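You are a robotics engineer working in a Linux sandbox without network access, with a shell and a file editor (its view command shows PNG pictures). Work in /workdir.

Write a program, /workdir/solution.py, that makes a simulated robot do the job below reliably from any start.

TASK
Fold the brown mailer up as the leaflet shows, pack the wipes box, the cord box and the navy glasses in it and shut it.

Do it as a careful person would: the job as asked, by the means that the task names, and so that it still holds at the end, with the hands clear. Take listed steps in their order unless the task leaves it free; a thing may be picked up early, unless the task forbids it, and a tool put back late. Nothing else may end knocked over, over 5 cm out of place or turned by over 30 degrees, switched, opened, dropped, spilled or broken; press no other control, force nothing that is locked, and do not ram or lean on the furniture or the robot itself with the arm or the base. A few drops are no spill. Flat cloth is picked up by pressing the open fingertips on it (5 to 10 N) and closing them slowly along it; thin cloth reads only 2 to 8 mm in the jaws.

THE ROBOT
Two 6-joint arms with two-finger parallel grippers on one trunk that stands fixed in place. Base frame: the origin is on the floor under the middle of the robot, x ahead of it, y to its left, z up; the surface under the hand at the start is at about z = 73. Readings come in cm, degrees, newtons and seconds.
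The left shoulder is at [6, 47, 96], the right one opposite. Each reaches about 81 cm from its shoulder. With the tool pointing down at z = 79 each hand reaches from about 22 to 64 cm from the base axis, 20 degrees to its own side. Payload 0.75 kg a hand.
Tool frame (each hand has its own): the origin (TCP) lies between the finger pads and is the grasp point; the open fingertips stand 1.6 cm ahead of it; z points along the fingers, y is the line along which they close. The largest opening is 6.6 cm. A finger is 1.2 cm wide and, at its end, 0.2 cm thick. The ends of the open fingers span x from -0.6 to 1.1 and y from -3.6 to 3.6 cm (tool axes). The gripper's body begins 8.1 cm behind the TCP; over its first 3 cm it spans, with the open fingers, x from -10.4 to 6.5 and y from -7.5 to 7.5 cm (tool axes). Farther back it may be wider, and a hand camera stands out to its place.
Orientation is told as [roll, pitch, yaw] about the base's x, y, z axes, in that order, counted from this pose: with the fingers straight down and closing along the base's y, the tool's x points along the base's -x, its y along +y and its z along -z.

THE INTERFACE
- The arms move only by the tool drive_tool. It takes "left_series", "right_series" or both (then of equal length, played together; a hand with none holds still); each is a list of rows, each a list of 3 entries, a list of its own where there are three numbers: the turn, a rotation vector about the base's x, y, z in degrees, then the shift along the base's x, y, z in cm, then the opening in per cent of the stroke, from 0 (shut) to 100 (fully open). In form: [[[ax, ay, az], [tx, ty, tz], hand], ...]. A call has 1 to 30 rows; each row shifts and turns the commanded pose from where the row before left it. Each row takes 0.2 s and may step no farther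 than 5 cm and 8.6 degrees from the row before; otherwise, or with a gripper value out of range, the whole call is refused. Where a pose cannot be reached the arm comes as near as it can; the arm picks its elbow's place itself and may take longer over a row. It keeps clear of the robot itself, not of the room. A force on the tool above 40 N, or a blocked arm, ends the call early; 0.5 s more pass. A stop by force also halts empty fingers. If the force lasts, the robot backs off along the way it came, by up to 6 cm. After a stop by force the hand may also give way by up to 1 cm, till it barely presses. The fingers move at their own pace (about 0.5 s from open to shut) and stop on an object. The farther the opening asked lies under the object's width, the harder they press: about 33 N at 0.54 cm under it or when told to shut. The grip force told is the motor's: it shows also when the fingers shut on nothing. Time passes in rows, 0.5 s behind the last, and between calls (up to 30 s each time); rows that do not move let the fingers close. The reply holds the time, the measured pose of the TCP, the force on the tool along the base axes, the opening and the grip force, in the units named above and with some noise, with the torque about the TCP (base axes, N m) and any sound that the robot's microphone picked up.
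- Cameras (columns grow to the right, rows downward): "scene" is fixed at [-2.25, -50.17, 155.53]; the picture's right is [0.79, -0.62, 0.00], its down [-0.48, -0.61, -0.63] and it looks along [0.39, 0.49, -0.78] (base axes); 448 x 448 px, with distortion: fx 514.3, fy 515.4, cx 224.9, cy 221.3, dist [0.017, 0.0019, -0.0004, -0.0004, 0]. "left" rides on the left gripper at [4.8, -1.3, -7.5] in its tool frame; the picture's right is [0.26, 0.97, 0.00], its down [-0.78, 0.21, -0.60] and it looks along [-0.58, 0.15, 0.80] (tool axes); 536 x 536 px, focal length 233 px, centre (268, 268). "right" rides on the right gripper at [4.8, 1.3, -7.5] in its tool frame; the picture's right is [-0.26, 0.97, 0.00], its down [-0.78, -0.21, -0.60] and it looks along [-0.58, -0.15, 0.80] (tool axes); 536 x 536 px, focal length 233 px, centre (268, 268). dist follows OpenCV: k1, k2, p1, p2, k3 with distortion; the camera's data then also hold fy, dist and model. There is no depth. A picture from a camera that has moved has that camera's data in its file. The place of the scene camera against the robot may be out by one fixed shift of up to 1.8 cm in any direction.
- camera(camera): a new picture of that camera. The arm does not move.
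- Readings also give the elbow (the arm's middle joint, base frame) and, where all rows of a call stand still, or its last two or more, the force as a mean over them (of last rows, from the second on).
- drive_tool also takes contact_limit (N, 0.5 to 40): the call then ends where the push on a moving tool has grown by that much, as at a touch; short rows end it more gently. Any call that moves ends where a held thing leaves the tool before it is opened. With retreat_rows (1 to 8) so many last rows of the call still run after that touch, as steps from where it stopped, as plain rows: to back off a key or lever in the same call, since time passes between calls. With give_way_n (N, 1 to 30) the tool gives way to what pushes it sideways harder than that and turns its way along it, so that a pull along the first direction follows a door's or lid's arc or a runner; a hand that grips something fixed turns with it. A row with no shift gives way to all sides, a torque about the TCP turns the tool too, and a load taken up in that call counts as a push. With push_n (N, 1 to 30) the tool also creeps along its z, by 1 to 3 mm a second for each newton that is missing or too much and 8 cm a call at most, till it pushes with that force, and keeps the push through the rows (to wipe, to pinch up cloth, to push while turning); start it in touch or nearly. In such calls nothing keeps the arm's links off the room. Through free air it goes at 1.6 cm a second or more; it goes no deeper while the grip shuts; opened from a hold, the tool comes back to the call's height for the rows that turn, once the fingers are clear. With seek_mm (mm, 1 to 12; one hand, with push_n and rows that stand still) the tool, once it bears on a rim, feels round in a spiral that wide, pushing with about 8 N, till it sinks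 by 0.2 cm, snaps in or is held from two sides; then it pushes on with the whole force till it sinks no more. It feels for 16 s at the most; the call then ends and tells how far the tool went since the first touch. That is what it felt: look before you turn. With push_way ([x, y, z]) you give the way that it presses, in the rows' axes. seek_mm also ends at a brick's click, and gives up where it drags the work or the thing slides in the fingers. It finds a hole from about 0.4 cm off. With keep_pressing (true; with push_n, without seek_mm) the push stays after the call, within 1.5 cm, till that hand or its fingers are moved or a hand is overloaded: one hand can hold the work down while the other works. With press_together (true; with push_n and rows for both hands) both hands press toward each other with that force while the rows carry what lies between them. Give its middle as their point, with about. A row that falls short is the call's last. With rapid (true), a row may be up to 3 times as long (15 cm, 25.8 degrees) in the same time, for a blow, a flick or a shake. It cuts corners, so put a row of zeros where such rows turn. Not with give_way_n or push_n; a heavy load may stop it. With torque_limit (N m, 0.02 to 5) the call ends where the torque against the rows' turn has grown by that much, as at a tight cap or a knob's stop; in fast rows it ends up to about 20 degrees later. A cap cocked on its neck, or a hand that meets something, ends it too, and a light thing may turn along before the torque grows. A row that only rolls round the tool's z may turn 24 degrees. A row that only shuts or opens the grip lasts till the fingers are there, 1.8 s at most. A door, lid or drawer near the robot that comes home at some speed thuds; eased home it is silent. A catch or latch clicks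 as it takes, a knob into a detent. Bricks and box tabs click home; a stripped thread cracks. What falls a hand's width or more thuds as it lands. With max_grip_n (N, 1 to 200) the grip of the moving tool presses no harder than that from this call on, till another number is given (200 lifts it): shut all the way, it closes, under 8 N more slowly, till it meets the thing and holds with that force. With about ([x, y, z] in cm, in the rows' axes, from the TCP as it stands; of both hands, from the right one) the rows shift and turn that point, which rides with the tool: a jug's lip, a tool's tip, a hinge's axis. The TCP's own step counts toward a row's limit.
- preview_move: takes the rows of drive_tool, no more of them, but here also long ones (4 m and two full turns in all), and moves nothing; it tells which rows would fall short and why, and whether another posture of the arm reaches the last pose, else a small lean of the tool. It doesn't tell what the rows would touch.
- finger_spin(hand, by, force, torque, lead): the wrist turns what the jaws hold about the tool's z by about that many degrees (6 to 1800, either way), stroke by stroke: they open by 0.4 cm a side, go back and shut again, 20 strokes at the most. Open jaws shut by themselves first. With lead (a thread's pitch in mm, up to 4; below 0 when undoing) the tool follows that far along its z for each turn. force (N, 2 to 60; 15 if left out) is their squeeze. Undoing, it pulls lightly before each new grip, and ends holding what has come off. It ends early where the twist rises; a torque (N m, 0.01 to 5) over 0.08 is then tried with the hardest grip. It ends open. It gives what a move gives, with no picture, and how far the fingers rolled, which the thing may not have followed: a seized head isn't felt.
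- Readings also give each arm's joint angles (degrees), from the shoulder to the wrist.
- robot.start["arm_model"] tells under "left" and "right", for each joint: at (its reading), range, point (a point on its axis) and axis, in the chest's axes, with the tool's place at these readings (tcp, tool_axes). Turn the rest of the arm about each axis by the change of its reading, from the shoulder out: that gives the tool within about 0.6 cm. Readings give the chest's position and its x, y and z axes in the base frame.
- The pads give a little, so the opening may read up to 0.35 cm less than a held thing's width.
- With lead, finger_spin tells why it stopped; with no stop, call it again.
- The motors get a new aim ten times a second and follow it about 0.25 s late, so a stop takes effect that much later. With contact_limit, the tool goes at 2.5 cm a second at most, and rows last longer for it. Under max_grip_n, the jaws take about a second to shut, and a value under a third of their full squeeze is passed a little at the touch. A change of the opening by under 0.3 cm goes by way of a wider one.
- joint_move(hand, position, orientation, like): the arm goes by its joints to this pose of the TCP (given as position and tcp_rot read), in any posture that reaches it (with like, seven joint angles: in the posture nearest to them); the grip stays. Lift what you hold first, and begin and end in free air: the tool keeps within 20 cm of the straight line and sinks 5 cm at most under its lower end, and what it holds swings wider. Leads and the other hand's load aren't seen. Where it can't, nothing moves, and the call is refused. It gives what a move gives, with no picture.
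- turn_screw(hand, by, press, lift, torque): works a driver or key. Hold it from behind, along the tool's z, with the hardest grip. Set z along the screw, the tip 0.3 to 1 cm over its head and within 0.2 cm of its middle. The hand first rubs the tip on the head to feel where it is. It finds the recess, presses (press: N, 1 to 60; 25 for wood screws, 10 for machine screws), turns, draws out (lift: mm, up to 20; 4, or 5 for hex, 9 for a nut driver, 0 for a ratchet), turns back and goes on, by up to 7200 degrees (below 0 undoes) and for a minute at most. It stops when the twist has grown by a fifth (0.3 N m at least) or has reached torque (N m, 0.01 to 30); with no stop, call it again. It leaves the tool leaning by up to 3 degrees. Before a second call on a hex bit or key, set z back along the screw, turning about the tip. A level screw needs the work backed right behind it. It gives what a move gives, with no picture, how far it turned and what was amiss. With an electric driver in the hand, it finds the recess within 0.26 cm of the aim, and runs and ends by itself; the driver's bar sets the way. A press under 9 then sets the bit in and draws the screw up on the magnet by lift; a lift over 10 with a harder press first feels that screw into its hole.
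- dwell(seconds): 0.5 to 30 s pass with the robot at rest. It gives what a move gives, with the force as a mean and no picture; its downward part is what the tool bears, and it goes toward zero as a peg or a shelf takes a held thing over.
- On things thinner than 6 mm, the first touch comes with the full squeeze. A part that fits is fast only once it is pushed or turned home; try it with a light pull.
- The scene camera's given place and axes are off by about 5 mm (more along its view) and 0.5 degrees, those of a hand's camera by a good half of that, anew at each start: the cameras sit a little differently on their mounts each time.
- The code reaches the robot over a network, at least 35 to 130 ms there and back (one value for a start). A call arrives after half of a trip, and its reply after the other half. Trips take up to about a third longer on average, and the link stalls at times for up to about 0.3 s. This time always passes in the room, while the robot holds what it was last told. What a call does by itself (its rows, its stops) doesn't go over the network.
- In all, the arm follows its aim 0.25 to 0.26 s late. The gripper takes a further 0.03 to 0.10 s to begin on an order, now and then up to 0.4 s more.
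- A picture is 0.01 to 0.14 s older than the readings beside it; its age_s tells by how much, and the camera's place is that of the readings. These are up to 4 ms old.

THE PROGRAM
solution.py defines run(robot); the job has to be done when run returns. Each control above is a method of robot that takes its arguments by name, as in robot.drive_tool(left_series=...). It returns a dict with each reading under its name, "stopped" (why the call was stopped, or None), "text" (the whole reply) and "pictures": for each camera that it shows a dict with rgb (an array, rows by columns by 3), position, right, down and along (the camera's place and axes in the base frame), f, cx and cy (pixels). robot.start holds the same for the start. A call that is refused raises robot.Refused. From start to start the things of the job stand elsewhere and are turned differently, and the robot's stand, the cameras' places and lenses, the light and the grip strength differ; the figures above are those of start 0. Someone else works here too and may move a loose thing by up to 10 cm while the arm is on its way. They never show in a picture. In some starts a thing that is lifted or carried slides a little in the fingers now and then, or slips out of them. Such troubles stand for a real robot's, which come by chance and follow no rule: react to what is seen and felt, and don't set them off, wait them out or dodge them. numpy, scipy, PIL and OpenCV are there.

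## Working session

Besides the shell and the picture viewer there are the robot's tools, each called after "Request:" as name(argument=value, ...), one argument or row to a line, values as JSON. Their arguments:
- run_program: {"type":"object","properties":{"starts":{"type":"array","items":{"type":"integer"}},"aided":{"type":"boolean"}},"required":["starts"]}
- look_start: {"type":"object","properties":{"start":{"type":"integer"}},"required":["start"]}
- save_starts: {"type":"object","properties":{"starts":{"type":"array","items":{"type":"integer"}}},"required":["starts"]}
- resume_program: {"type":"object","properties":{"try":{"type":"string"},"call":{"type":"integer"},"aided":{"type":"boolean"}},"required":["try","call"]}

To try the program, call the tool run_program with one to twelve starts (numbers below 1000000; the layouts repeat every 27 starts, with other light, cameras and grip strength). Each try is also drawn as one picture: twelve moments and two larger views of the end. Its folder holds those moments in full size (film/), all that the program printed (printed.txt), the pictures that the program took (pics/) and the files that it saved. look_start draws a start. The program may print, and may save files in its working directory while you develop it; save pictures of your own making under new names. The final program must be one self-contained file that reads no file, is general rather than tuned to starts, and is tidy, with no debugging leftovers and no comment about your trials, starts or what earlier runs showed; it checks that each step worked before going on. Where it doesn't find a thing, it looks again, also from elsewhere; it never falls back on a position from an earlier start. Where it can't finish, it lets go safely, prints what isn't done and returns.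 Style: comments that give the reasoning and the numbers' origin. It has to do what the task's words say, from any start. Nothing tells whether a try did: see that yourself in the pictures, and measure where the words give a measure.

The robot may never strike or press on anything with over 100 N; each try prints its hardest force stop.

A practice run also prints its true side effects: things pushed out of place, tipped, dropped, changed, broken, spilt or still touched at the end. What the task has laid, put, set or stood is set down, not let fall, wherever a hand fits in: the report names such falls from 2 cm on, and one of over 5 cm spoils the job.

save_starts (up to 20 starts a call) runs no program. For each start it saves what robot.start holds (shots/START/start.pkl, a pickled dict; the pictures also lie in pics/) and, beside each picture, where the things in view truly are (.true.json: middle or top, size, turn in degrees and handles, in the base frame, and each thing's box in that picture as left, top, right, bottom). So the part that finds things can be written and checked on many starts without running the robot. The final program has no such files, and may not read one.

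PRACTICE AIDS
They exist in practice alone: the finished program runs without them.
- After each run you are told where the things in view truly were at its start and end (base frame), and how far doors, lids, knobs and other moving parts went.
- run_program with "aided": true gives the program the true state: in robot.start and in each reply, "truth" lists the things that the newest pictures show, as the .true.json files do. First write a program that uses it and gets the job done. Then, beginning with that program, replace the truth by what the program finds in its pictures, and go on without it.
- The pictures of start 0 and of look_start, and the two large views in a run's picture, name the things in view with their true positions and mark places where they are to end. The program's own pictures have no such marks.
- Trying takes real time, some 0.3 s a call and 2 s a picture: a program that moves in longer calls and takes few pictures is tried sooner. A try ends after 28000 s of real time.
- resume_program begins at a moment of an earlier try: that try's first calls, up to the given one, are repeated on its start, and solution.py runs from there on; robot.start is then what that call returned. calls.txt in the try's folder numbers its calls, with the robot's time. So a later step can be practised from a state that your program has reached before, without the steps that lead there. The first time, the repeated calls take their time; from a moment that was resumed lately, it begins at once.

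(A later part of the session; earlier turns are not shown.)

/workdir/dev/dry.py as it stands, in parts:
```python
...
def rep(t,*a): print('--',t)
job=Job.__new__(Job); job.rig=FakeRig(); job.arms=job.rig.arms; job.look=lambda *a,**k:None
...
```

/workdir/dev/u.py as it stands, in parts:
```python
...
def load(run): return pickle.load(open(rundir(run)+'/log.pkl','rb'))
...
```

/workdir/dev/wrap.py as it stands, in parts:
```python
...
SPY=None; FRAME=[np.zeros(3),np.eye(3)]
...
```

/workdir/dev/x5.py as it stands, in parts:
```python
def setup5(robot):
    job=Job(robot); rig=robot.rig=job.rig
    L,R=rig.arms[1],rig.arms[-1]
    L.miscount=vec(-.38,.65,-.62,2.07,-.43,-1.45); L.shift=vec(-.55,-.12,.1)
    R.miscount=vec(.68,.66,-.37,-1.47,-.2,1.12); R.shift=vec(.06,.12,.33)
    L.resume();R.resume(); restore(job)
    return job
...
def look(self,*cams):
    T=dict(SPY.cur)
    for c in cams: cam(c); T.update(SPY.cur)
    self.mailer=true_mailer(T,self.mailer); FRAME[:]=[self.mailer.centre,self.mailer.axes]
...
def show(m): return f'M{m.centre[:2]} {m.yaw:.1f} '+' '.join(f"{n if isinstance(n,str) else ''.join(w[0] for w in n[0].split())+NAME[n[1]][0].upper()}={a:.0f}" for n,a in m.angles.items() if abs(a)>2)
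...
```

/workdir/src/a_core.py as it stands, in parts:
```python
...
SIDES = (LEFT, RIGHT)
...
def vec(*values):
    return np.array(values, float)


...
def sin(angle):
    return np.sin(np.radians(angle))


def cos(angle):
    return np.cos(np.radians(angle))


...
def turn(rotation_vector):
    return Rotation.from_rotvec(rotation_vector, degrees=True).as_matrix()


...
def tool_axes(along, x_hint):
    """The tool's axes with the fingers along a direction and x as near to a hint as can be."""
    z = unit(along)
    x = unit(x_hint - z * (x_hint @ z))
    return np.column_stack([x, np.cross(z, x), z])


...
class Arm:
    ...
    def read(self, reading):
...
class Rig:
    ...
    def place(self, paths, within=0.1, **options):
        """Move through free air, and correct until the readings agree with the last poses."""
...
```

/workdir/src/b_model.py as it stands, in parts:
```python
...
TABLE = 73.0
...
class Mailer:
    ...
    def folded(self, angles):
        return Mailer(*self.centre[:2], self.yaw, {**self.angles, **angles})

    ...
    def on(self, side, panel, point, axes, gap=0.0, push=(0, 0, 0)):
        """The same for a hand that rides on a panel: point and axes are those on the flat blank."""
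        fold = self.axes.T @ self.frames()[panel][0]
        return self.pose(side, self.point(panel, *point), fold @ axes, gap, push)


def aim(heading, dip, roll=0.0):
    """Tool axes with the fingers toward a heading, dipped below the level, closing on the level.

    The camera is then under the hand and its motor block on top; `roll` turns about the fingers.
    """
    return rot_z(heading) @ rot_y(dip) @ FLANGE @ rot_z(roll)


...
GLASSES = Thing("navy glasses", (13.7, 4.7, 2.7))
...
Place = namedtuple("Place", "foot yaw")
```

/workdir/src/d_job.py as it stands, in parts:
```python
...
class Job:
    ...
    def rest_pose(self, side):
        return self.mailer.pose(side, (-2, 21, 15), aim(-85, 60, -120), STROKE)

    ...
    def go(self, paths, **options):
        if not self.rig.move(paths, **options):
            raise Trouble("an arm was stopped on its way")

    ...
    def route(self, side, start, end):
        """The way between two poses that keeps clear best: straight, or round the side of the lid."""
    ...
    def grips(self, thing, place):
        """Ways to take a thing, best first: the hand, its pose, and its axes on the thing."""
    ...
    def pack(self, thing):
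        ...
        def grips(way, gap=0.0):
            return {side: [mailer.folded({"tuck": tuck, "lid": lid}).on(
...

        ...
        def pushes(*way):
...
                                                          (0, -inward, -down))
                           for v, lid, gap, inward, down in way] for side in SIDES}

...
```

```bash
cd /workdir; sed -n 260,500p src/d_job.py
```

```text
        mailer = self.mailer
        outer, top, inner = (("outer", LEFT), ("top", LEFT), ("inner", LEFT))

        def under(angles, push, radius=1.3, clear=0.0, lean=42):
            point = mailer.folded(dict(zip((outer, top, inner), angles))).point(inner, -0.5, 16.82 + radius, -clear)
            return mailer.pose(side, point, rot_x(-lean) @ aim(0, 90), STROKE, (0, *push), (0, STROKE / 2, 0))

        def out(pose, v, z):
            return pose._replace(tip=pose.tip + mailer.axes @ vec(0, v * side, z))

        first = under((0, 0, 8), (0, 0), 5.6, 0.6, 30)
        if scoop:
            self.rig.place({side: [out(first, 1.5, 1), out(first, 1.5, 0)]})
            self.go({side: [first, under((8, 0, 14), (0, 1), 4.2, 1.1, 38), under((20, 0, 20), (-0.5, 2), 2.8, 1.1)]}, pace=1.0)
        self.go({side: [under((38, 5, 15), (-1, 1.5), 1.5, 0.1), under((62, 8, 15), (-1.5, 1)), under((88, 10, 16), (-2, 0))]}, pace=1.0)
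        self.go({side: [under((93, 35, 22), (-3, -4)), under((92, 65, 28), (-1, -8), lean=34)]}, pace=0.4)
        rep('65', side)
        last = under((40, 30, 14), (0, 0), clear=0.6)
        self.go({side: [under((85, 45, 16), (0, 0), lean=34), under((62, 35, 14), (0, 0)), last, out(last, 6, 1)]}, pace=2.0, free=True)
        rep('off', side)

    def astride(self, side, inside, outside, height, force=0.0, lean=0.0, dip=72.0):
        """One fingertip on either side of a side wall, each given by its v."""
        gap = (outside - inside) / cos(lean)
        return self.mailer.pose(side, (0.4 - 0.25 * height, inside, height), rot_x(-lean) @ aim(0, dip, 180),
                                gap, -force * Z, (0, gap / 2, 0))

    def roll_side(self, side):
        def behind(angles, clear=0.0):
            bent = self.mailer.folded(dict(zip(strip(LEFT), angles)))
            _, v, z = bent.point(("inner", LEFT), 0, 18.5, -clear)
            return self.astride(side, v, v + 3.8, z, lean=14, dip=82)

        foot, top, inner = (self.mailer.angles[name] for name in strip(side))
        self.travel({side: behind((foot, top, inner), 3.5)}, leave=3, approach=0, within=0.15)
        self.go({side: [behind((55, top, inner), 0.6), behind((65, top + 5, inner)), behind((86, top + 15, inner + 5))]}, pace=0.7)
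        rep('50', side)
        self.go({side: [self.astride(side, 7.3, 11.1, 6.8, 4, 8), self.astride(side, 7.2, 11.0, 5.5, 4, 4)]}, pace=0.4)
        rep('5.5', side)
        self.go({side: [self.astride(side, 7.1, 10.8, 4.3, 2), self.astride(side, 7.1, 10.7, 1.3, 1)]}, pace=0.6)
        rep('1.3', side)
        outward = self.mailer.axes @ vec(0, 8 * side, 3)
        self.go({side: self.astride(side, 9.13, 9.83, 1.8)._replace(push=outward)}, pace=0.15, rest=3)
        rep('pinched', side)
        self.go({side: [self.astride(side, 9.13, 9.83, z, 12) for z in (1.8, 0.6)]}, pace=0.3, rest=1)
        rep('slid', side)
        self.go({side: self.astride(side, 9.13, 9.83, 0.9)})
        self.go({side: self.astride(side, 7.8, 11.2, 0.9)}, rest=2)
        rep('open', side)
        self.go({side: self.astride(side, 7.8, 11.2, 8)}, free=True)

    def press_top(self, side):
        self.rig.place({side: self.astride(side, 9.35, 9.35, 8)}, rest=2)
        self.go({side: [self.astride(side, 9.35, 9.35, 6.8, force) for force in (0, 14)]}, pace=0.4, rest=2)
        rep('top', side)
        self.go({side: [self.astride(side, 9.35, 9.35, z) for z in (6.8, 8.5)]}, free=True)
        rep('off', side)

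    # ------------------------------------------------------------ packing

    def room(self, side, poses):
        """The least clearance of a hand from the mailer and the robot's deck along a path."""
        arm, least = self.arms[side], np.inf
        for a, b in zip(poses, poses[1:]):
            count = int(max(np.linalg.norm(b.tip - a.tip) / 3, arm.swing(a, b) / 15)) + 1
            for k in range(1, count + 1):
                pose = arm.between(a, b, k / count)
                points = hand_points(side, pose)
                least = min(least, self.mailer.distance(points), deck_distance(points), arm.slack(pose) / 2)
                if least < 0:
                    return least
        return least

    def route(self, side, start, end):
        """The way between two poses that keeps clear best: straight, or round the side of the lid."""
        arm, ways = self.arms[side], [[start, end]]
        for v, z in itertools.product((22, 30), (11, 16)):
            hub = self.mailer.pose(side, (-3, v, z), start.axes).tip
            ways.append([start, start._replace(tip=hub), end._replace(tip=hub), end])
            wide = [pose._replace(tip=pose.tip + side * Y * np.clip(side * (hub - pose.tip)[1], 0, 12)) for pose in (start, end)]
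            ways.append([start, wide[0], arm.between(start, end, 0.5)._replace(tip=hub), wide[1], end])
        rooms = []
        for way in ways:
            rooms.append(self.room(side, way))
            if rooms[-1] > 2:
                break
        return ways[int(np.argmax(rooms))][1:]

    def grips(self, thing, place):
        """Ways to take a thing, best first: the hand, its pose, and its axes on the thing."""
        found = []
        if thing is GLASSES:
            holds, point = [aim(0, 90, 0), aim(0, 90, 180)], vec(0, 0.4, 1.0)
        else:
            holds = [aim(heading, 70, roll) for heading in (0, 180) for roll in (0, 180)]
            point = vec(0, 0, 0.55)
        for side, hold in itertools.product(SIDES, holds):
            pose = Pose(place.foot + rot_z(place.yaw) @ point, rot_z(place.yaw) @ hold, STROKE)
            room = self.room(side, [raised(pose, 9), pose])
            if room > 0.7:
                effort = self.arms[side].swing(self.rest_pose(side), pose) / 200 - side * place.foot[1] / 20
                found.append((effort - min(room, 3), side, pose, hold))
        return [grip[1:] for grip in sorted(found, key=lambda grip: grip[0])]

    def pack(self, thing):
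        place = self.find(thing)
        side, pose, hold = self.grips(thing, place)[0]
        arm = self.arms[side]
        self.rig.place({side: self.route(side, arm.goal, raised(pose, 6))}, pace=4, within=0.3)
        self.look(NAME[side])
        self.rig.place({side: raised(pose, 2.5)})
        self.go({side: pose}, pace=1.0)
        rep('down', side)
        self.go({side: pose._replace(gap=0.0)}, rest=5, max_grip_n=8)
        rep('grip', side)
        width = arm.opening
        self.rig.carrying = True
        self.go({side: raised(arm.goal, 7)}, pace=1.5)
        rep('up', side)
        self.look(NAME[side])
        mailer = self.mailer
        if thing is GLASSES:
            spots = [Place(mailer.centre + Z * (CARD + WIPES.size[2]), mailer.yaw + yaw) for yaw in (90, -90)]
        else:
            foot = mailer.centre + mailer.axes @ vec(0.3, 3.1 if thing is CORD else -3.1, CARD)
            spots = [Place(foot, mailer.yaw + (0 if hold[0, 2] > 0 else 180))]
        offset = (pose.tip - place.foot) @ rot_z(place.yaw)
        goal = max((Pose(spot.foot + rot_z(spot.yaw) @ offset, rot_z(spot.yaw) @ hold, 0.0) for spot in spots), key=arm.slack)
        over = goal._replace(tip=vec(*goal.tip[:2], TABLE + 9.5) - mailer.axes[:, 0] * 2)
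        self.rig.place({side: self.route(side, arm.goal, over)}, within=0.5)
        self.rig.place({side: goal._replace(tip=vec(*goal.tip[:2], TABLE + 8.5))})
        self.look('left', 'right')
        self.go({side: [raised(goal, 1), goal._replace(push=-2 * Z)]}, pace=0.8)
        rep('set', side)
        self.rig.carrying = False
        free = goal._replace(gap=width + (2.4 if thing is GLASSES else 1.0))
        self.go({side: free}, rest=2, max_grip_n=200)
        self.go({side: [free._replace(tip=vec(*goal.tip[:2], TABLE + 8.5)), over._replace(gap=free.gap)]}, pace=1.5, free=True)
        self.look('left', 'right')
        rep('off', side)
        self.go({side: self.route(side, arm.goal, self.rest_pose(side))}, pace=4, free=True)

    # ------------------------------------------------------------ shutting

    def crease_wings(self):
        mailer = self.mailer

        def grip(side, wing, lid, gap=0.0):
            bent = mailer.folded({("wing", LEFT): wing, "lid": lid})
            return bent.on(side, ("wing", LEFT), (15.7, 11.6), tool_axes(vec(-sin(55), -cos(55), 0), Y), gap)

        first = {side: grip(side, mailer.angles["wing", side], mailer.angles["lid"], 3.5) for side in SIDES}
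        lid = min(mailer.angles["lid"], -12)
        self.travel(first, leave=0, approach=7, within=0.25)
        self.go({side: pose._replace(gap=0.0) for side, pose in first.items()}, rest=2)
        rep('grip', *SIDES)
        self.go({LEFT: [grip(LEFT, a, lid) for a in (20, 40, 60, 75, 88, 100)],
                 RIGHT: [grip(RIGHT, a, lid) for a in (20, 40, 55, 60, 60, 60)]})
        rep('left', *SIDES)
        self.go({LEFT: [grip(LEFT, a, lid) for a in (90, 70, 55, 50)],
                 RIGHT: [grip(RIGHT, a, lid) for a in (60, 75, 88, 100)]})
        rep('right', *SIDES)
        self.go({RIGHT: [grip(RIGHT, a, lid) for a in (85, 65, 50)]})
        last = {side: grip(side, 50, lid, 3.0) for side in SIDES}
        self.go(last, rest=2)
        self.go({side: backed(pose, 7) for side, pose in last.items()}, free=True)
        rep('off')

    def crease_tuck(self):
        mailer = self.mailer

        def grips(way, gap=0.0):
            return {side: [mailer.folded({"tuck": tuck, "lid": lid}).on(
                side, "tuck", (25.0, 5.0), tool_axes(vec(-sin(12), -cos(12), 0), X), gap) for tuck, lid in way] for side in SIDES}

        tuck, lid = mailer.angles["tuck"], mailer.angles["lid"]
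        self.travel({side: poses[0] for side, poses in grips([(tuck, lid)], 3.5).items()}, leave=0, approach=7, within=0.25)
        self.go(grips([(tuck, lid)]), rest=2)
        rep('grip', *SIDES)
        self.go(grips(np.linspace((tuck, lid), (118, lid), 8)))
        rep('tuck', *SIDES)
        self.go(grips(np.linspace((100, lid), (58, lid), 4)))
        last = grips([(58, lid)], 3.0)
        self.go(last, rest=2)
        self.go({side: backed(poses[0], 8) for side, poses in last.items()}, free=True)
        rep('off')

    def enter_wings(self):
        mailer = self.mailer

        along = vec(-sin(40), -cos(40) * cos(18), cos(40) * sin(18))
        axes = tool_axes(along, np.cross(along, (0.534, -0.648, -0.543)))

        def pushes(*way):
            return {side: [mailer.folded({"lid": lid}).on(side, "lid", vec(17.2, v, 2.7) - axes[:, 1] * gap / 2, axes, gap,
                                                          (0, -inward, -down))
                           for v, lid, gap, inward, down in way] for side in SIDES}

        lid = mailer.angles["lid"]
        self.travel({side: poses[0] for side, poses in pushes((13, lid, STROKE, 0, 0)).items()}, leave=0, approach=4, within=0.2)
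        self.go(pushes((11.4, lid, STROKE, 0, 0), (10.6, lid, 6.0, 0, 0), (8.4, lid, 6.0, 3, 0)), pace=0.4, rest=1)
        rep('in', *SIDES)
        self.go(pushes((8.4, lid, 6.0, 3, 5), (8.4, lid + 15, 6.0, 3, 5)), pace=0.4, rest=1)
        rep('0', *SIDES)
        self.go(pushes((8.4, 22, 6.0, 3, 5)), pace=0.4, rest=1)
        rep('22', *SIDES)
        self.go(pushes((8.4, 38, 6.0, 3, 4), (8.4, 54, 6.0, 3, 2)), pace=0.5, rest=1)
        rep('down', *SIDES)
        self.go(pushes((10.8, 58, 6.0, 0, 2), (10.8, 72, 6.0, 0, 3)), pace=0.6, rest=1)
        rep('far', *SIDES)
        self.go(pushes((10.8, 55, 6.0, 0, 0), (10.8, 38, 6.0, 0, 0), (16, 30, 6.0, 0, 0)), pace=1, free=True)
        rep('off')

    def enter_tuck(self, side=RIGHT):
        mailer = self.mailer

        def ridge(tuck, lid, clear=0.0, force=0.0):
            bent = mailer.folded({"tuck": tuck, "lid": lid})
            far, near = bent.point("lid", TUCK_CREASE - 3.7, 0, 0), bent.point("tuck", TUCK_CREASE + 3.3, 0, 0)
            across = far - near
            return mailer.pose(side, (far + near) / 2 + clear * Z, rot_y(-atan2(across[2], across[0])) @ aim(-90, 72),
                               np.linalg.norm(across), -force * Z)

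        tuck, lid = mailer.angles["tuck"], mailer.angles["lid"]
        self.travel({side: ridge(tuck, lid, 1.0), -side: self.rest_pose(-side)}, leave=0, approach=4, within=0.2)
        self.go({side: [ridge(tuck, lid), ridge(tuck + 15, 47, force=2), ridge(95, 48, force=2), ridge(118, 50, force=2)]}, pace=0.3, turn_pace=2, rest=2)
        rep('pinched', side)
        self.go({side: [ridge(118, 60, force=3), ridge(112, 68, force=3)]}, pace=0.4, rest=1)
        rep('entered', side)

        def on_lid(lid, force, gap):
            point = mailer.folded({"lid": lid}).point("lid", TUCK_CREASE - 3.7, 0, 0)
            return mailer.pose(side, point, rot_y(np.interp(lid, (68, 85), (-22, 5))) @ aim(-90, 72), gap, -force * Z, (0, gap / 2, 0))
        self.go({side: [on_lid(70, 3, 5.5), on_lid(78, 4, 5.5), on_lid(85, 5, 5.5), on_lid(93, 8, 5.5)]}, pace=0.5, rest=2)
        rep('shut', side)
        self.go({side: [raised(on_lid(92, 0, 5.5), 6)]}, pace=1, free=True)
        rep('off')
```

Request:
resume_program(
  try="053_start5",
  call=267,
  aided=true,
)

```text
start 5: the program ran to its end; ended at 649 s after 66 calls; force stops 0; side effects: order glasses is still touched; picture: runs/057_start5/film.png
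truly, at the start (base frame, cm): brown mailer middle [33.8, 1.3, 73.1], turned -87.0 degrees; wipes box middle [56.7, -19.9, 73.8], turned 136.0 degrees; brown mailer inside top [34.2, 1.4, 73.3], turned -87.0 degrees; cord box middle [57.9, 21.3, 73.8], turned 0.0 degrees; navy glasses middle [33.9, -26.8, 74.3], turned -11.0 degrees; brown mailer left outer wall middle [33.1, 14.3, 73.1], turned to -0.0 degrees (shut 90.0, open 0.0); brown mailer left back ear middle [41.3, 13.5, 73.1], turned to 0.0 degrees (shut 90.0, open 0.0); brown mailer left wall top middle [32.9, 17.8, 73.1], turned to -0.0 degrees (shut 90.0, open 0.0); brown mailer back wall middle [42.1, 1.8, 73.1], turned to -0.0 degrees (shut 90.0, open 0.0); brown mailer left front ear middle [25.0, 12.6, 73.1], turned to -0.0 degrees (shut 90.0, open 0.0); brown mailer front wall middle [25.5, 0.9, 73.1], turned to -0.0 degrees (shut 90.0, open 0.0); navy glasses right temple middle [33.5, -25.9, 73.8], turned to 87.6 degrees (shut 88.0, open 0.0); brown mailer left inner wall middle [32.7, 21.2, 73.1], turned to -0.0 degrees (shut 90.0, open 0.0); navy glasses left temple middle [34.5, -26.0, 73.2], turned to 85.0 degrees (shut 85.0, open 0.0); brown mailer left lid wing middle [49.6, 13.2, 73.1], turned to 0.0 degrees (shut 90.0, open 0.0); orange sunglasses middle [39.6, -44.9, 73.9], turned -87.0 degrees
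truly, at the end (base frame, cm): brown mailer middle [35.7, 2.0, 73.1], turned -86.0 degrees; wipes box middle [36.2, -1.2, 74.1], turned -175.0 degrees; brown mailer inside top [36.1, 2.1, 73.3], turned -86.0 degrees; cord box middle [35.9, 5.3, 74.1], turned 4.0 degrees; navy glasses middle [33.4, -22.1, 87.5], turned -28.0 degrees; navy glasses right temple middle [33.4, -20.9, 87.3], turned to 87.2 degrees (shut 88.0, open 0.0); navy glasses left temple middle [34.2, -21.1, 86.5], turned to 84.1 degrees (shut 85.0, open 0.0); brown mailer left lid wing middle [42.0, 13.5, 84.1], turned to -1.1 degrees (shut 90.0, open 0.0); brown mailer right lid wing middle [43.6, -8.4, 84.2], turned to 0.0 degrees (shut 90.0, open 0.0); brown mailer left wall top middle [35.0, 11.5, 79.5], turned to 77.6 degrees (shut 90.0, open 0.0); brown mailer right wall top middle [36.4, -7.5, 79.4], turned to 91.3 degrees (shut 90.0, open 0.0); brown mailer left outer wall middle [35.0, 11.9, 76.3], turned to 89.7 degrees (shut 90.0, open 0.0); brown mailer right outer wall middle [36.5, -7.8, 76.3], turned to 89.5 degrees (shut 90.0, open 0.0); brown mailer left front ear middle [32.0, 11.3, 76.2], turned to 89.4 degrees (shut 90.0, open 0.0); brown mailer right front ear middle [33.4, -7.7, 76.2], turned to 89.4 degrees (shut 90.0, open 0.0); brown mailer left inner wall middle [35.0, 11.1, 76.5], turned to 101.6 degrees (shut 90.0, open 0.0)
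truly, parts that move: brown mailer left outer wall turns from 90 (shut) to 0 (open) degrees: -0 at the start, -0 to 89.7 on the way, 89.7 at the end; brown mailer left back ear turns from 90 (shut) to 0 (open) degrees: 0 at the start, 0 to 89.4 on the way, 89.4 at the end; brown mailer left wall top turns from 90 (shut) to 0 (open) degrees: -0 at the start, -0 to 77.6 on the way, 77.6 at the end; brown mailer back wall turns from 90 (shut) to 0 (open) degrees: -0 at the start, -0 to 87 on the way, 87 at the end; brown mailer left front ear turns from 90 (shut) to 0 (open) degrees: -0 at the start, -0 to 89.4 on the way, 89.4 at the end; brown mailer front wall turns from 90 (shut) to 0 (open) degrees: -0 at the start, -0 to 87.6 on the way, 87.6 at the end; navy glasses right temple turns from 88 (shut) to 0 (open) degrees: 87.6 at the start, 85.3 to 87.7 on the way, 87.2 at the end; brown mailer left inner wall turns from 90 (shut) to 0 (open) degrees: -0 at the start, -0 to 101.6 on the way, 101.6 at the end
t=91
284 set: r p[ 0.54 -3.07 1.34] e[0.18 0.03 0.49] F[-3. -3. 5.] g4.95 | M[35.7, 2.1, 73.1] 4 t0 bw=87 fw=88 lfe=89 liw=102 low=90 l=-16 rbe=89 rfe=89 riw=88 row=90 rwt=91
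288 off: r p[-1.71 -3.14 9.55] e[0. 0. 0.] F[ 2. 3. -0.] g5.92 | M[35.7, 2.1, 73.1] 4 t0 bw=87 fw=88 llw=-1 lwt=78 l=-16 rbe=89 rfe=89 riw=88 row=90 rwt=91
{'name': 'wipes box', 'centre': [36.2, -1.2, 74.1], 'size': [7.5, 5.0, 1.6], 'yaw': -175.0, 'tilt': 0, 'foot_top_z': [73.3, 74.9]} 0.6111851869999999
296 down: l p[23.38 17.63 0.51] e[-0.15 0.16 -0.04] F[-1. -0. 1.] g6.4 | M[35.7, 2.1, 73.1] 4 t0 llw=-1 low=90 l=-16 rbe=89 rfe=89 riw=88 row=90 rwt=91
297 grip: l p[23.46 17.72 0.47] e[-0.07 0.26 -0.08] F[-1. 1. 2.] g4.42 | M[35.7, 2.1, 73.1] 4 t0 llw=-1 low=90 l=-16 rbe=89 rfe=89 riw=88 row=90 rwt=91
298 up: l p[23.5 17.64 7.12] e[-0.03 0.18 -0.43] F[-1. 0. -2.] g4.42 | M[35.7, 2.1, 73.1] 4 t0 llw=-1 l=-16 rbe=89 rfe=89 riw=88 row=90 rwt=91
304 set: l p[0.32 3.22 0.82] e[-0.01 0.11 -0.03] F[-1. 3. 4.] g4.42 | M[35.7, 2.1, 73.1] 4 t0 bw=87 fw=88 lbe=89 lfe=89 liw=102 low=90 lwt=78 l=-16 rfe=89 riw=88 row=90
308 off: l p[-1.79 3.15 9.31] e[0. 0. 0.] F[ 1. -2. -1.] g5.42 | M[35.7, 2.0, 73.1] 4 t0 bw=87 fw=88 lbe=89 lfe=89 liw=102 llw=-1 low=90 lwt=78 l=-16 rwt=91
{'name': 'cord box', 'centre': [35.9, 5.3, 74.1], 'size': [7.0, 4.5, 1.6], 'yaw': 4.0, 'tilt': 0, 'foot_top_z': [73.3, 74.9]} 0.7070984499999999
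315 down: r p[ -4.39 -28.54 0.91] e[-0.22 -0.06 -0.09] F[-1. -0. 0.] g6.6 | M[35.7, 2.0, 73.1] 4 t0 lfe=89 liw=102 llw=-1 low=90 lwt=78 riw=88 row=90
316 grip: r p[ -4.31 -28.65 0.74] e[-0.14 -0.17 -0.26] F[0. 0. 2.] g1.27 | M[35.7, 2.0, 73.1] 4 t0 lfe=89 liw=102 llw=-1 low=90 lwt=78 riw=88 row=90
317 up: r p[ -4.06 -28.52 8.02] e[ 0.12 -0.04 0.02] F[ 0. -0. -2.] g0.93 | M[35.7, 2.0, 73.1] 4 t0 lfe=89 liw=102 llw=-1 low=90 lwt=78 row=90 rwt=91
325 set: r p[-0.36 -0.12 3.04] e[ 0.05 -0.12 0.14] F[0. 1. 2.] g0.9 | M[35.7, 2.0, 73.1] 4 t0 bw=87 fw=88 liw=102 low=90 lwt=78 l=-16 rbe=89 riw=88 rwt=91
329 off: r p[-2.46 0.01 9.42] e[0. 0. 0.] F[ 2. 3. -0.] g3.7 | M[35.7, 2.0, 73.1] 4 t0 bw=87 fw=88 lfe=89 liw=102 lwt=78 l=-16 riw=88 row=90 rwt=91
{'name': 'navy glasses', 'centre': [33.4, -22.1, 87.5], 'size': [13.7, 4.7, 1.6], 'yaw': -28.0, 'tilt': 25, 'foot_top_z': [84.0, 91.0]} 0.3473791669999997
333 M[35.73 2. ] 4.3 front=88 back=87 lid=-16 beL=89 feL=89 oL=90 tL=78 iL=102 beR=89 feR=89 oR=90 tR=91 iR=88: | M[35.7, 2.0, 73.1] 4 t0 lfe=89 liw=102 llw=-1 low=90 lwt=78 rfe=89 row=90 rwt=91
```

```bash
cd /workdir; ls runs/057_start5/pics | grep png | tail -22; rm -f out/m.png; cat dev/mont.py | head -30; python3 dev/mont.py l -10: 4 420
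```

```text
327_scene.png
329_right.png
336_right.png
341_left.png
342_right.png
346_left.png
347_right.png
352_left.png
359_left.png
362_left.png
363_right.png
367_left.png
368_right.png
371_right.png
379_right.png
384_left.png
385_right.png
389_left.png
390_right.png
392_left.png
393_right.png
394_scene.png
#!/usr/bin/env python3
# mont.py RUN [a:b | list] [cols] [size]  -> out/m.png ; hand pictures are turned upright
import sys,glob,os
import numpy as np, cv2
run=sys.argv[1]
d=sorted(glob.glob('runs/%03d_start%s'%(int(run.split('_')[0]),(run+'_*').split('_')[1])))[0] if run!='l' else sorted(glob.glob('runs/*'),key=lambda p:int(p.split('/')[1].split('_')[0]))[-1]
fs=sorted(glob.glob(d+'/pics/*.png'),key=lambda p:(int(os.path.basename(p).split('_')[0]),p))
sel=sys.argv[2] if len(sys.argv)>2 else ':'
if '@' in sel:
    sel,c=sel.split('@'); fs=[f for f in fs if os.path.basename(f).split('_')[1][0] in c]
num=lambda f:int(os.path.basename(f).split('_')[0])
if sel=='film': fs=sorted(glob.glob(d+'/film/*.png'))
elif ':' in sel: fs=eval(f'fs[{sel}]')
elif '-' in sel:
    a,b=map(int,sel.split('-')); fs=[f for f in fs if a<=num(f)<=b]
else: fs=[f for f in fs if num(f) in list(map(int,sel.split(',')))]
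cols=int(sys.argv[3]) if len(sys.argv)>3 else 3
S=int(sys.argv[4]) if len(sys.argv)>4 else 448
ims=[]
for f in fs:
    im=cv2.imread(f)
    if 'scene' not in f and 'film' not in f: im=im[::-1,::-1]
    im=cv2.resize(im,(S,S),interpolation=cv2.INTER_AREA if S<im.shape[0] else cv2.INTER_CUBIC)
    im=(255*(im/255.)**0.75).astype(np.uint8)
    cv2.putText(im,os.path.basename(f)[:-4],(3,14),0,0.5,(0,255,255),1)
    ims.append(im)
while len(ims)%cols: ims.append(ims[0]*0)
cv2.imwrite('out/m.png',np.vstack([np.hstack(ims[i:i+cols]) for i in range(0,len(ims),cols)]))
print(d,len(fs))
runs/057_start5 10
```

View /workdir/out/m.png

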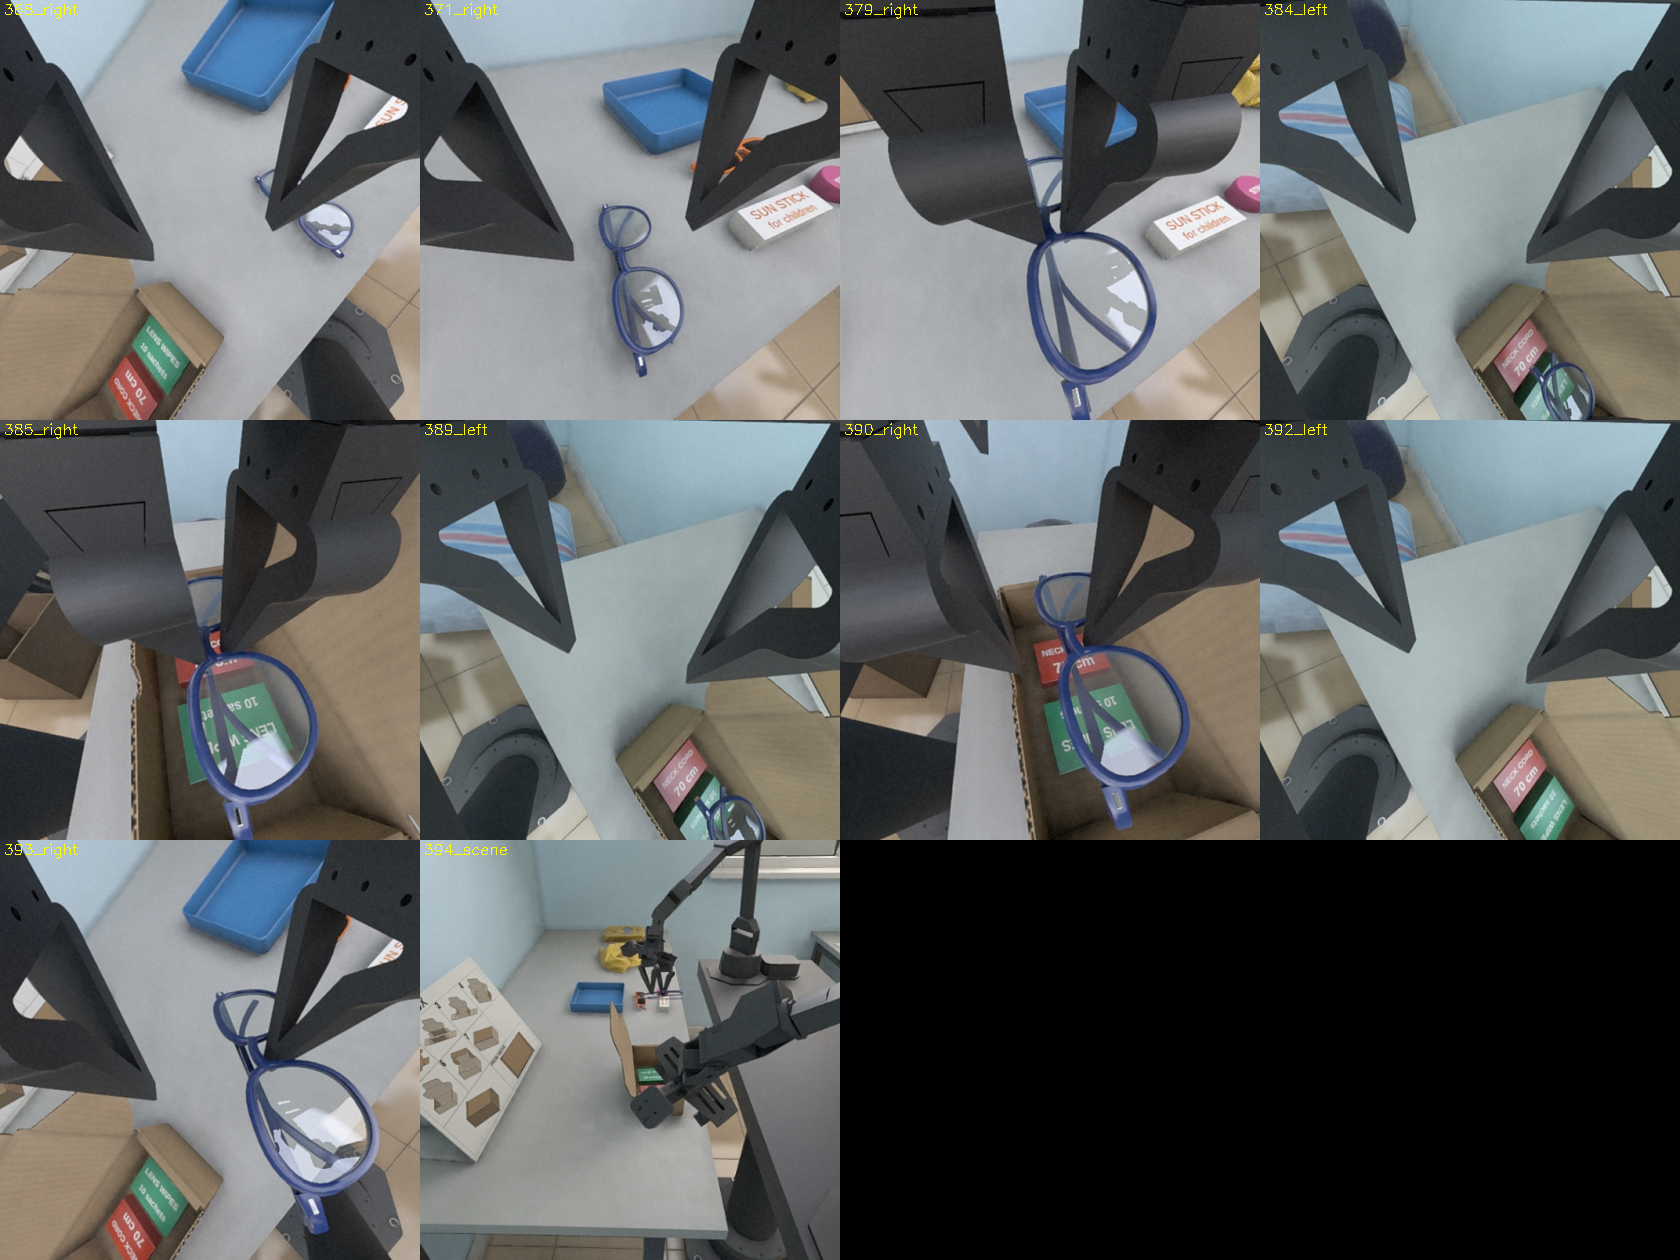

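```bash
cd /workdir; python3 - <<'E'
import json,glob
for s in range(27):
    T={}
    for f in glob.glob(f'shots/{s}/pics/*.true.json'):
        d=json.load(open(f)); d=d if isinstance(d,list) else d.get('things',d)
        for q in d: T[q['name']]=q
    g=T.get('navy glasses')
    print(s, {k:v for k,v in g.items() if k not in('name','box')} if g else None)
E
./p 30 | head -12
```

```text
0 {'centre': [34.8, -34.4, 74.3], 'size': [13.7, 4.7, 1.6], 'yaw': 35.0, 'tilt': 5, 'foot_top_z': [72.9, 75.7]}
1 {'centre': [35.1, -21.1, 74.3], 'size': [13.7, 4.7, 1.6], 'yaw': -18.0, 'tilt': 5, 'foot_top_z': [72.9, 75.7]}
2 {'centre': [32.1, -28.5, 74.3], 'size': [13.7, 4.7, 1.6], 'yaw': 28.0, 'tilt': 5, 'foot_top_z': [72.9, 75.7]}
3 {'centre': [34.6, -40.8, 74.3], 'size': [13.7, 4.7, 1.6], 'yaw': -25.0, 'tilt': 5, 'foot_top_z': [72.9, 75.7]}
4 {'centre': [37.2, -36.1, 74.3], 'size': [13.7, 4.7, 1.6], 'yaw': 5.0, 'tilt': 5, 'foot_top_z': [72.9, 75.7]}
5 {'centre': [33.9, -26.8, 74.3], 'size': [13.7, 4.7, 1.6], 'yaw': -11.0, 'tilt': 5, 'foot_top_z': [72.9, 75.7]}
6 {'centre': [29.0, -20.0, 74.3], 'size': [13.7, 4.7, 1.6], 'yaw': 15.0, 'tilt': 5, 'foot_top_z': [72.9, 75.7]}
7 {'centre': [28.9, -30.7, 74.3], 'size': [13.7, 4.7, 1.6], 'yaw': 6.0, 'tilt': 5, 'foot_top_z': [72.9, 75.7]}
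8 {'centre': [40.0, -29.7, 74.3], 'size': [13.7, 4.7, 1.6], 'yaw': 19.0, 'tilt': 5, 'foot_top_z': [72.9, 75.7]}
9 {'centre': [46.8, -15.2, 74.3], 'size': [13.7, 4.7, 1.6], 'yaw': 19.0, 'tilt': 5, 'foot_top_z': [72.9, 75.7]}
10 {'centre': [36.4, -24.9, 74.3], 'size': [13.7, 4.7, 1.6], 'yaw': -1.0, 'tilt': 5, 'foot_top_z': [72.9, 75.7]}
11 {'centre': [34.5, -35.0, 74.3], 'size': [13.7, 4.7, 1.6], 'yaw': 31.0, 'tilt': 5, 'foot_top_z': [72.9, 75.7]}
12 {'centre': [31.9, -32.9, 74.3], 'size': [13.7, 4.7, 1.6], 'yaw': 4.0, 'tilt': 5, 'foot_top_z': [72.9, 75.7]}
13 {'centre': [44.1, -34.1, 74.3], 'size': [13.7, 4.7, 1.6], 'yaw': -17.0, 'tilt': 5, 'foot_top_z': [72.9, 75.7]}
14 {'centre': [41.8, -28.7, 74.3], 'size': [13.7, 4.7, 1.6], 'yaw': -3.0, 'tilt': 5, 'foot_top_z': [72.9, 75.7]}
15 {'centre': [29.9, -26.5, 74.3], 'size': [13.7, 4.7, 1.6], 'yaw': -26.0, 'tilt': 5, 'foot_top_z': [72.9, 75.7]}
16 {'centre': [30.5, -26.8, 74.3], 'size': [13.7, 4.7, 1.6], 'yaw': -22.0, 'tilt': 5, 'foot_top_z': [72.9, 75.7]}
17 {'centre': [28.1, -29.1, 74.3], 'size': [13.7, 4.7, 1.6], 'yaw': 24.0, 'tilt': 5, 'foot_top_z': [72.9, 75.7]}
18 {'centre': [40.5, -37.5, 74.3], 'size': [13.7, 4.7, 1.6], 'yaw': -15.0, 'tilt': 5, 'foot_top_z': [72.9, 75.7]}
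19 {'centre': [40.0, -29.0, 74.3], 'size': [13.7, 4.7, 1.6], 'yaw': 27.0, 'tilt': 5, 'foot_top_z': [72.9, 75.7]}
20 {'centre': [31.4, -23.0, 74.3], 'size': [13.7, 4.7, 1.6], 'yaw': 32.0, 'tilt': 5, 'foot_top_z': [72.9, 75.7]}
21 {'centre': [31.2, -33.4, 74.3], 'size': [13.7, 4.7, 1.6], 'yaw': 30.0, 'tilt': 5, 'foot_top_z': [72.9, 75.7]}
22 {'centre': [37.5, -29.1, 74.3], 'size': [13.7, 4.7, 1.6], 'yaw': -8.0, 'tilt': 5, 'foot_top_z': [72.9, 75.7]}
23 {'centre': [29.5, -22.6, 74.3], 'size': [13.7, 4.7, 1.6], 'yaw': -26.0, 'tilt': 5, 'foot_top_z': [72.9, 75.7]}
24 {'centre': [37.7, -18.1, 74.3], 'size': [13.7, 4.7, 1.6], 'yaw': 19.0, 'tilt': 5, 'foot_top_z': [72.9, 75.7]}
25 {'centre': [31.2, -30.2, 74.3], 'size': [13.7, 4.7, 1.6], 'yaw': 1.0, 'tilt': 5, 'foot_top_z': [72.9, 75.7]}
26 {'centre': [41.6, -34.7, 74.3], 'size': [13.7, 4.7, 1.6], 'yaw': 26.0, 'tilt': 5, 'foot_top_z': [72.9, 75.7]}
274 down: r p[ 19.63 -23.14 1.3 ] e[0.42 0.34 0.75] F[ 0. -1. 0.] g6.4 | M[35.6, 1.9, 73.1] 5 t0 lfe=89 liw=102 llw=-1 low=90 lwt=78 l=-16 rbe=89 riw=88 rwt=91
275 grip: r p[ 19.58 -23.21 1.05] e[0.36 0.27 0.5 ] F[-2. -1. 1.] g4.92 | M[35.6, 1.9, 73.1] 5 t0 lfe=89 liw=102 llw=-1 low=90 lwt=78 l=-16 rbe=89 riw=88
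276 up: r p[ 19.34 -23.37 7.54] e[ 0.13 0.11 -0.01] F[-0. 1. -2.] g4.92 | M[35.6, 1.9, 73.1] 5 t0 lfe=89 liw=102 llw=-1 low=90 lwt=78 l=-16 rbe=89 riw=88 rwt=91
284 set: r p[ 0.54 -3.07 1.34] e[0.18 0.03 0.49] F[-3. -3. 5.] g4.95 | M[35.7, 2.1, 73.1] 4 t0 bw=87 fw=88 lfe=89 liw=102 low=90 l=-16 rbe=89 rfe=89 riw=88 row=90 rwt=91
288 off: r p[-1.71 -3.14 9.55] e[0. 0. 0.] F[ 2. 3. -0.] g5.92 | M[35.7, 2.1, 73.1] 4 t0 bw=87 fw=88 llw=-1 lwt=78 l=-16 rbe=89 rfe=89 riw=88 row=90 rwt=91
{'name': 'wipes box', 'centre': [36.2, -1.2, 74.1], 'size': [7.5, 5.0, 1.6], 'yaw': -175.0, 'tilt': 0, 'foot_top_z': [73.3, 74.9]} 0.6111851869999999
296 down: l p[23.38 17.63 0.51] e[-0.15 0.16 -0.04] F[-1. -0. 1.] g6.4 | M[35.7, 2.1, 73.1] 4 t0 llw=-1 low=90 l=-16 rbe=89 rfe=89 riw=88 row=90 rwt=91
297 grip: l p[23.46 17.72 0.47] e[-0.07 0.26 -0.08] F[-1. 1. 2.] g4.42 | M[35.7, 2.1, 73.1] 4 t0 llw=-1 low=90 l=-16 rbe=89 rfe=89 riw=88 row=90 rwt=91
298 up: l p[23.5 17.64 7.12] e[-0.03 0.18 -0.43] F[-1. 0. -2.] g4.42 | M[35.7, 2.1, 73.1] 4 t0 llw=-1 l=-16 rbe=89 rfe=89 riw=88 row=90 rwt=91
304 set: l p[0.32 3.22 0.82] e[-0.01 0.11 -0.03] F[-1. 3. 4.] g4.42 | M[35.7, 2.1, 73.1] 4 t0 bw=87 fw=88 lbe=89 lfe=89 liw=102 low=90 lwt=78 l=-16 rfe=89 riw=88 row=90
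308 off: l p[-1.79 3.15 9.31] e[0. 0. 0.] F[ 1. -2. -1.] g5.42 | M[35.7, 2.0, 73.1] 4 t0 bw=87 fw=88 lbe=89 lfe=89 liw=102 llw=-1 low=90 lwt=78 l=-16 rwt=91
{'name': 'cord box', 'centre': [35.9, 5.3, 74.1], 'size': [7.0, 4.5, 1.6], 'yaw': 4.0, 'tilt': 0, 'foot_top_z': [73.3, 74.9]} 0.7070984499999999
```

```bash
cd /workdir; python3 - <<'E'
s=open('src/d_job.py').read()
s=s.replace('''        if thing is GLASSES:
            holds, point = [aim(0, 90, 0), aim(0, 90, 180)], vec(0, 0.4, 1.0)
        else:
            holds = [aim(heading, 70, roll) for heading in (0, 180) for roll in (0, 180)]
            point = vec(0, 0, 0.55)
        for side, hold in itertools.product(SIDES, holds):
''','''        if thing is GLASSES:
            holds, points = [aim(0, 90, 0), aim(0, 90, 180)], [vec(-3.2, 0, 0.9), vec(3.2, 0, 0.9)]
        else:
            holds = [aim(heading, 70, roll) for heading in (0, 180) for roll in (0, 180)]
            points = [vec(0, 0, 0.55)]
        for side, hold, point in itertools.product(SIDES, holds, points):
''')
s=s.replace('''        self.go({side: pose}, pace=1.0)
        rep('down', side)''','''        self.rig.place({side: pose}, pace=1.0, within=0.25)
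        rep('down', side)''')
s=s.replace('''        over = goal._replace(tip=vec(*goal.tip[:2], TABLE + 9.5)''','''        if thing is GLASSES:
            goal = goal._replace(tip=goal.tip + mailer.axes @ vec(0.4, 0, 0.3), axes=turn(-8 * mailer.axes[:, 1]) @ goal.axes)
        over = goal._replace(tip=vec(*goal.tip[:2], TABLE + 9.5)''')
s=s.replace("width + (2.4 if thing is GLASSES else 1.0)","width + 1.0")
s=s.replace('''        self.go(grips(np.linspace((tuck, lid), (118, lid), 8)))
        rep('tuck', *SIDES)
''','''        self.go(grips(np.linspace((tuck, lid), (0, 72), 10), 0, 0))
        rep('lid', *SIDES)
        lid = -8
        self.go(grips(np.linspace((0, 72), (0, lid), 10), 0, 2))
        rep('lid back', *SIDES)
        self.go(grips(np.linspace((0, lid), (118, lid), 8), 0, 2))
        rep('tuck', *SIDES)
''')
s=s.replace('''        def grips(way, gap=0.0):
            return {side: [mailer.folded({"tuck": tuck, "lid": lid}).on(
                side, "tuck", (25.0, 5.0), tool_axes(vec(-sin(12), -cos(12), 0), X), gap) for''','''        def grips(way, gap=0.0, down=0.0):
            return {side: [mailer.folded({"tuck": tuck, "lid": lid}).on(
                side, "tuck", (25.0, 5.0), tool_axes(vec(-sin(12), -cos(12), 0), X), gap, (0, 0, -down)) for''')
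s=s.replace('''(8.4, 54, 6.0, 3, 2)), pace=0.5, rest=1)
        rep('down', *SIDES)
        self.go(pushes((10.8, 58, 6.0, 0, 2), (10.8, 72, 6.0, 0, 3)), pace=0.6, rest=1)
        rep('far', *SIDES)
        self.go(pushes((10.8, 55, 6.0, 0, 0), (10.8, 38, 6.0, 0, 0), (16, 30, 6.0, 0, 0)), pace=1, free=True)
''','''(8.4, 56, 6.0, 3, 2)), pace=0.5, rest=1)
        rep('down', *SIDES)
        self.go(pushes((8.4, 50, 6.0, 3, 0), (10, 48, 6.4, 0, 0), (16, 40, 6.4, 0, 0)), pace=1, free=True)
''')
open('src/d_job.py','w').write(s)
E
cat dev/e33.py; cat > dev/e35.py <<'E'
def find(self,thing):
    q=SPY.seen[thing.name]; return Place(vec(*q['centre'][:2],73),q['yaw'])
Job.find=find
def main(robot):
    self=job=setup5(robot)
    self.go({1: self.route(1, self.arms[1].goal, self.rest_pose(1))}, pace=4, free=True); job.look('scene','right')
    job.pack(GLASSES); print(SPY.seen[GLASSES.name])
    for f in job.crease_tuck,job.crease_wings,job.enter_wings:
        job.look('left','right','scene'); rep(show(job.mailer)); f()
    job.look('left','right','scene'); rep(show(job.mailer))
E
cat d; cat dev/dry.py | head -30; ./d "start(Mailer(35.7,2,4,{'front':88,'back':87,'lid':-16,**EARS(90),**SIDEW(90)})); job.crease_tuck()"
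```

```text
def main(robot):
    self=job=setup5(robot); job.look()
    for f in (job.enter_wings,job.enter_tuck):
        f(); job.look('left','right','scene'); rep(show(job.mailer))
        if job.mailer.angles['lid']<25: return
#!/bin/bash
# dry run, only the tight places
python3 dev/dry.py "$1" | python3 -c "
import sys,re
last=None
for l in sys.stdin:
    if l.startswith('--') or 'Error' in l or 'File' in l: print(l.strip()); continue
    bad=[m[0] for m in re.finditer(r'[\w+-]+/[a-z ]+=(-?[\d.]+)',l) if float(m[1])<(${2:-0.5} if not m[0].startswith('fin') else -0.2)]+re.findall(r'. q\[[^]]*\]!!',l)+[m[0] for m in re.finditer(r'hands ([\d.]+) \S+',l) if float(m[1])<2]
    if bad and bad!=last: print(l.split(':')[0],*bad)
    last=bad
"
# dry run of an experiment with a perfect robot; prints clearances.  python3 dev/dry.py "code"
exec(open('/workdir/dev/chk.py').read())
exec(open('/workdir/src/d_job.py').read())
class FakeRig:
    def __init__(s):
        s.arms={}
        for k in SIDES:
            a=s.arms[k]=Arm.__new__(Arm); a.side=k; a.name=NAME[k]; a.miscount=np.zeros(6); a.shift=np.zeros(3); a.force=np.zeros(3); a.opening=0
            a.pose=lambda a=a:a.goal
        s.heard=''
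    def move(s,paths,**k):
        paths={k:[p] if isinstance(p,Pose) else p for k,p in paths.items()}
        for i in range(max(map(len,paths.values()))):
            for k,p in paths.items(): s.arms[k].goal=p[min(i,len(p)-1)]
            k=next(iter(paths)); chk(str((s.arms[k].goal.tip-job.mailer.centre).round(1)),job.mailer,{k:a.goal for k,a in s.arms.items()})
        return True
    place=move
def rep(t,*a): print('--',t)
job=Job.__new__(Job); job.rig=FakeRig(); job.arms=job.rig.arms; job.look=lambda *a,**k:None
EARS=lambda a:{(k,s):a for k in('back ear','front ear') for s in SIDES}
SIDEW=lambda a:{(k,s):a for k in('outer','top','inner') for s in SIDES}
def start(m):
    job.mailer=m
    for k in SIDES: job.arms[k].goal=job.rest_pose(k)
exec(sys.argv[1])
[ 9.5 5.7 19.3] fin-1/tuck=-1.4 fin+1/tuck=-1.4 fin-1/tuck=-1.4 fin+1/tuck=-1.4
-- grip
-- lid
-- lid back
-- tuck
-- off
```

```bash
cd /workdir; ./d "start(Mailer(35.7,2,4,{'front':88,'back':87,'lid':10,'tuck':54,**EARS(90),**SIDEW(90)})); job.crease_wings()" | grep '!!' | cut -c1-200; ./mk e35 57 308
```

```text
(no output)
```

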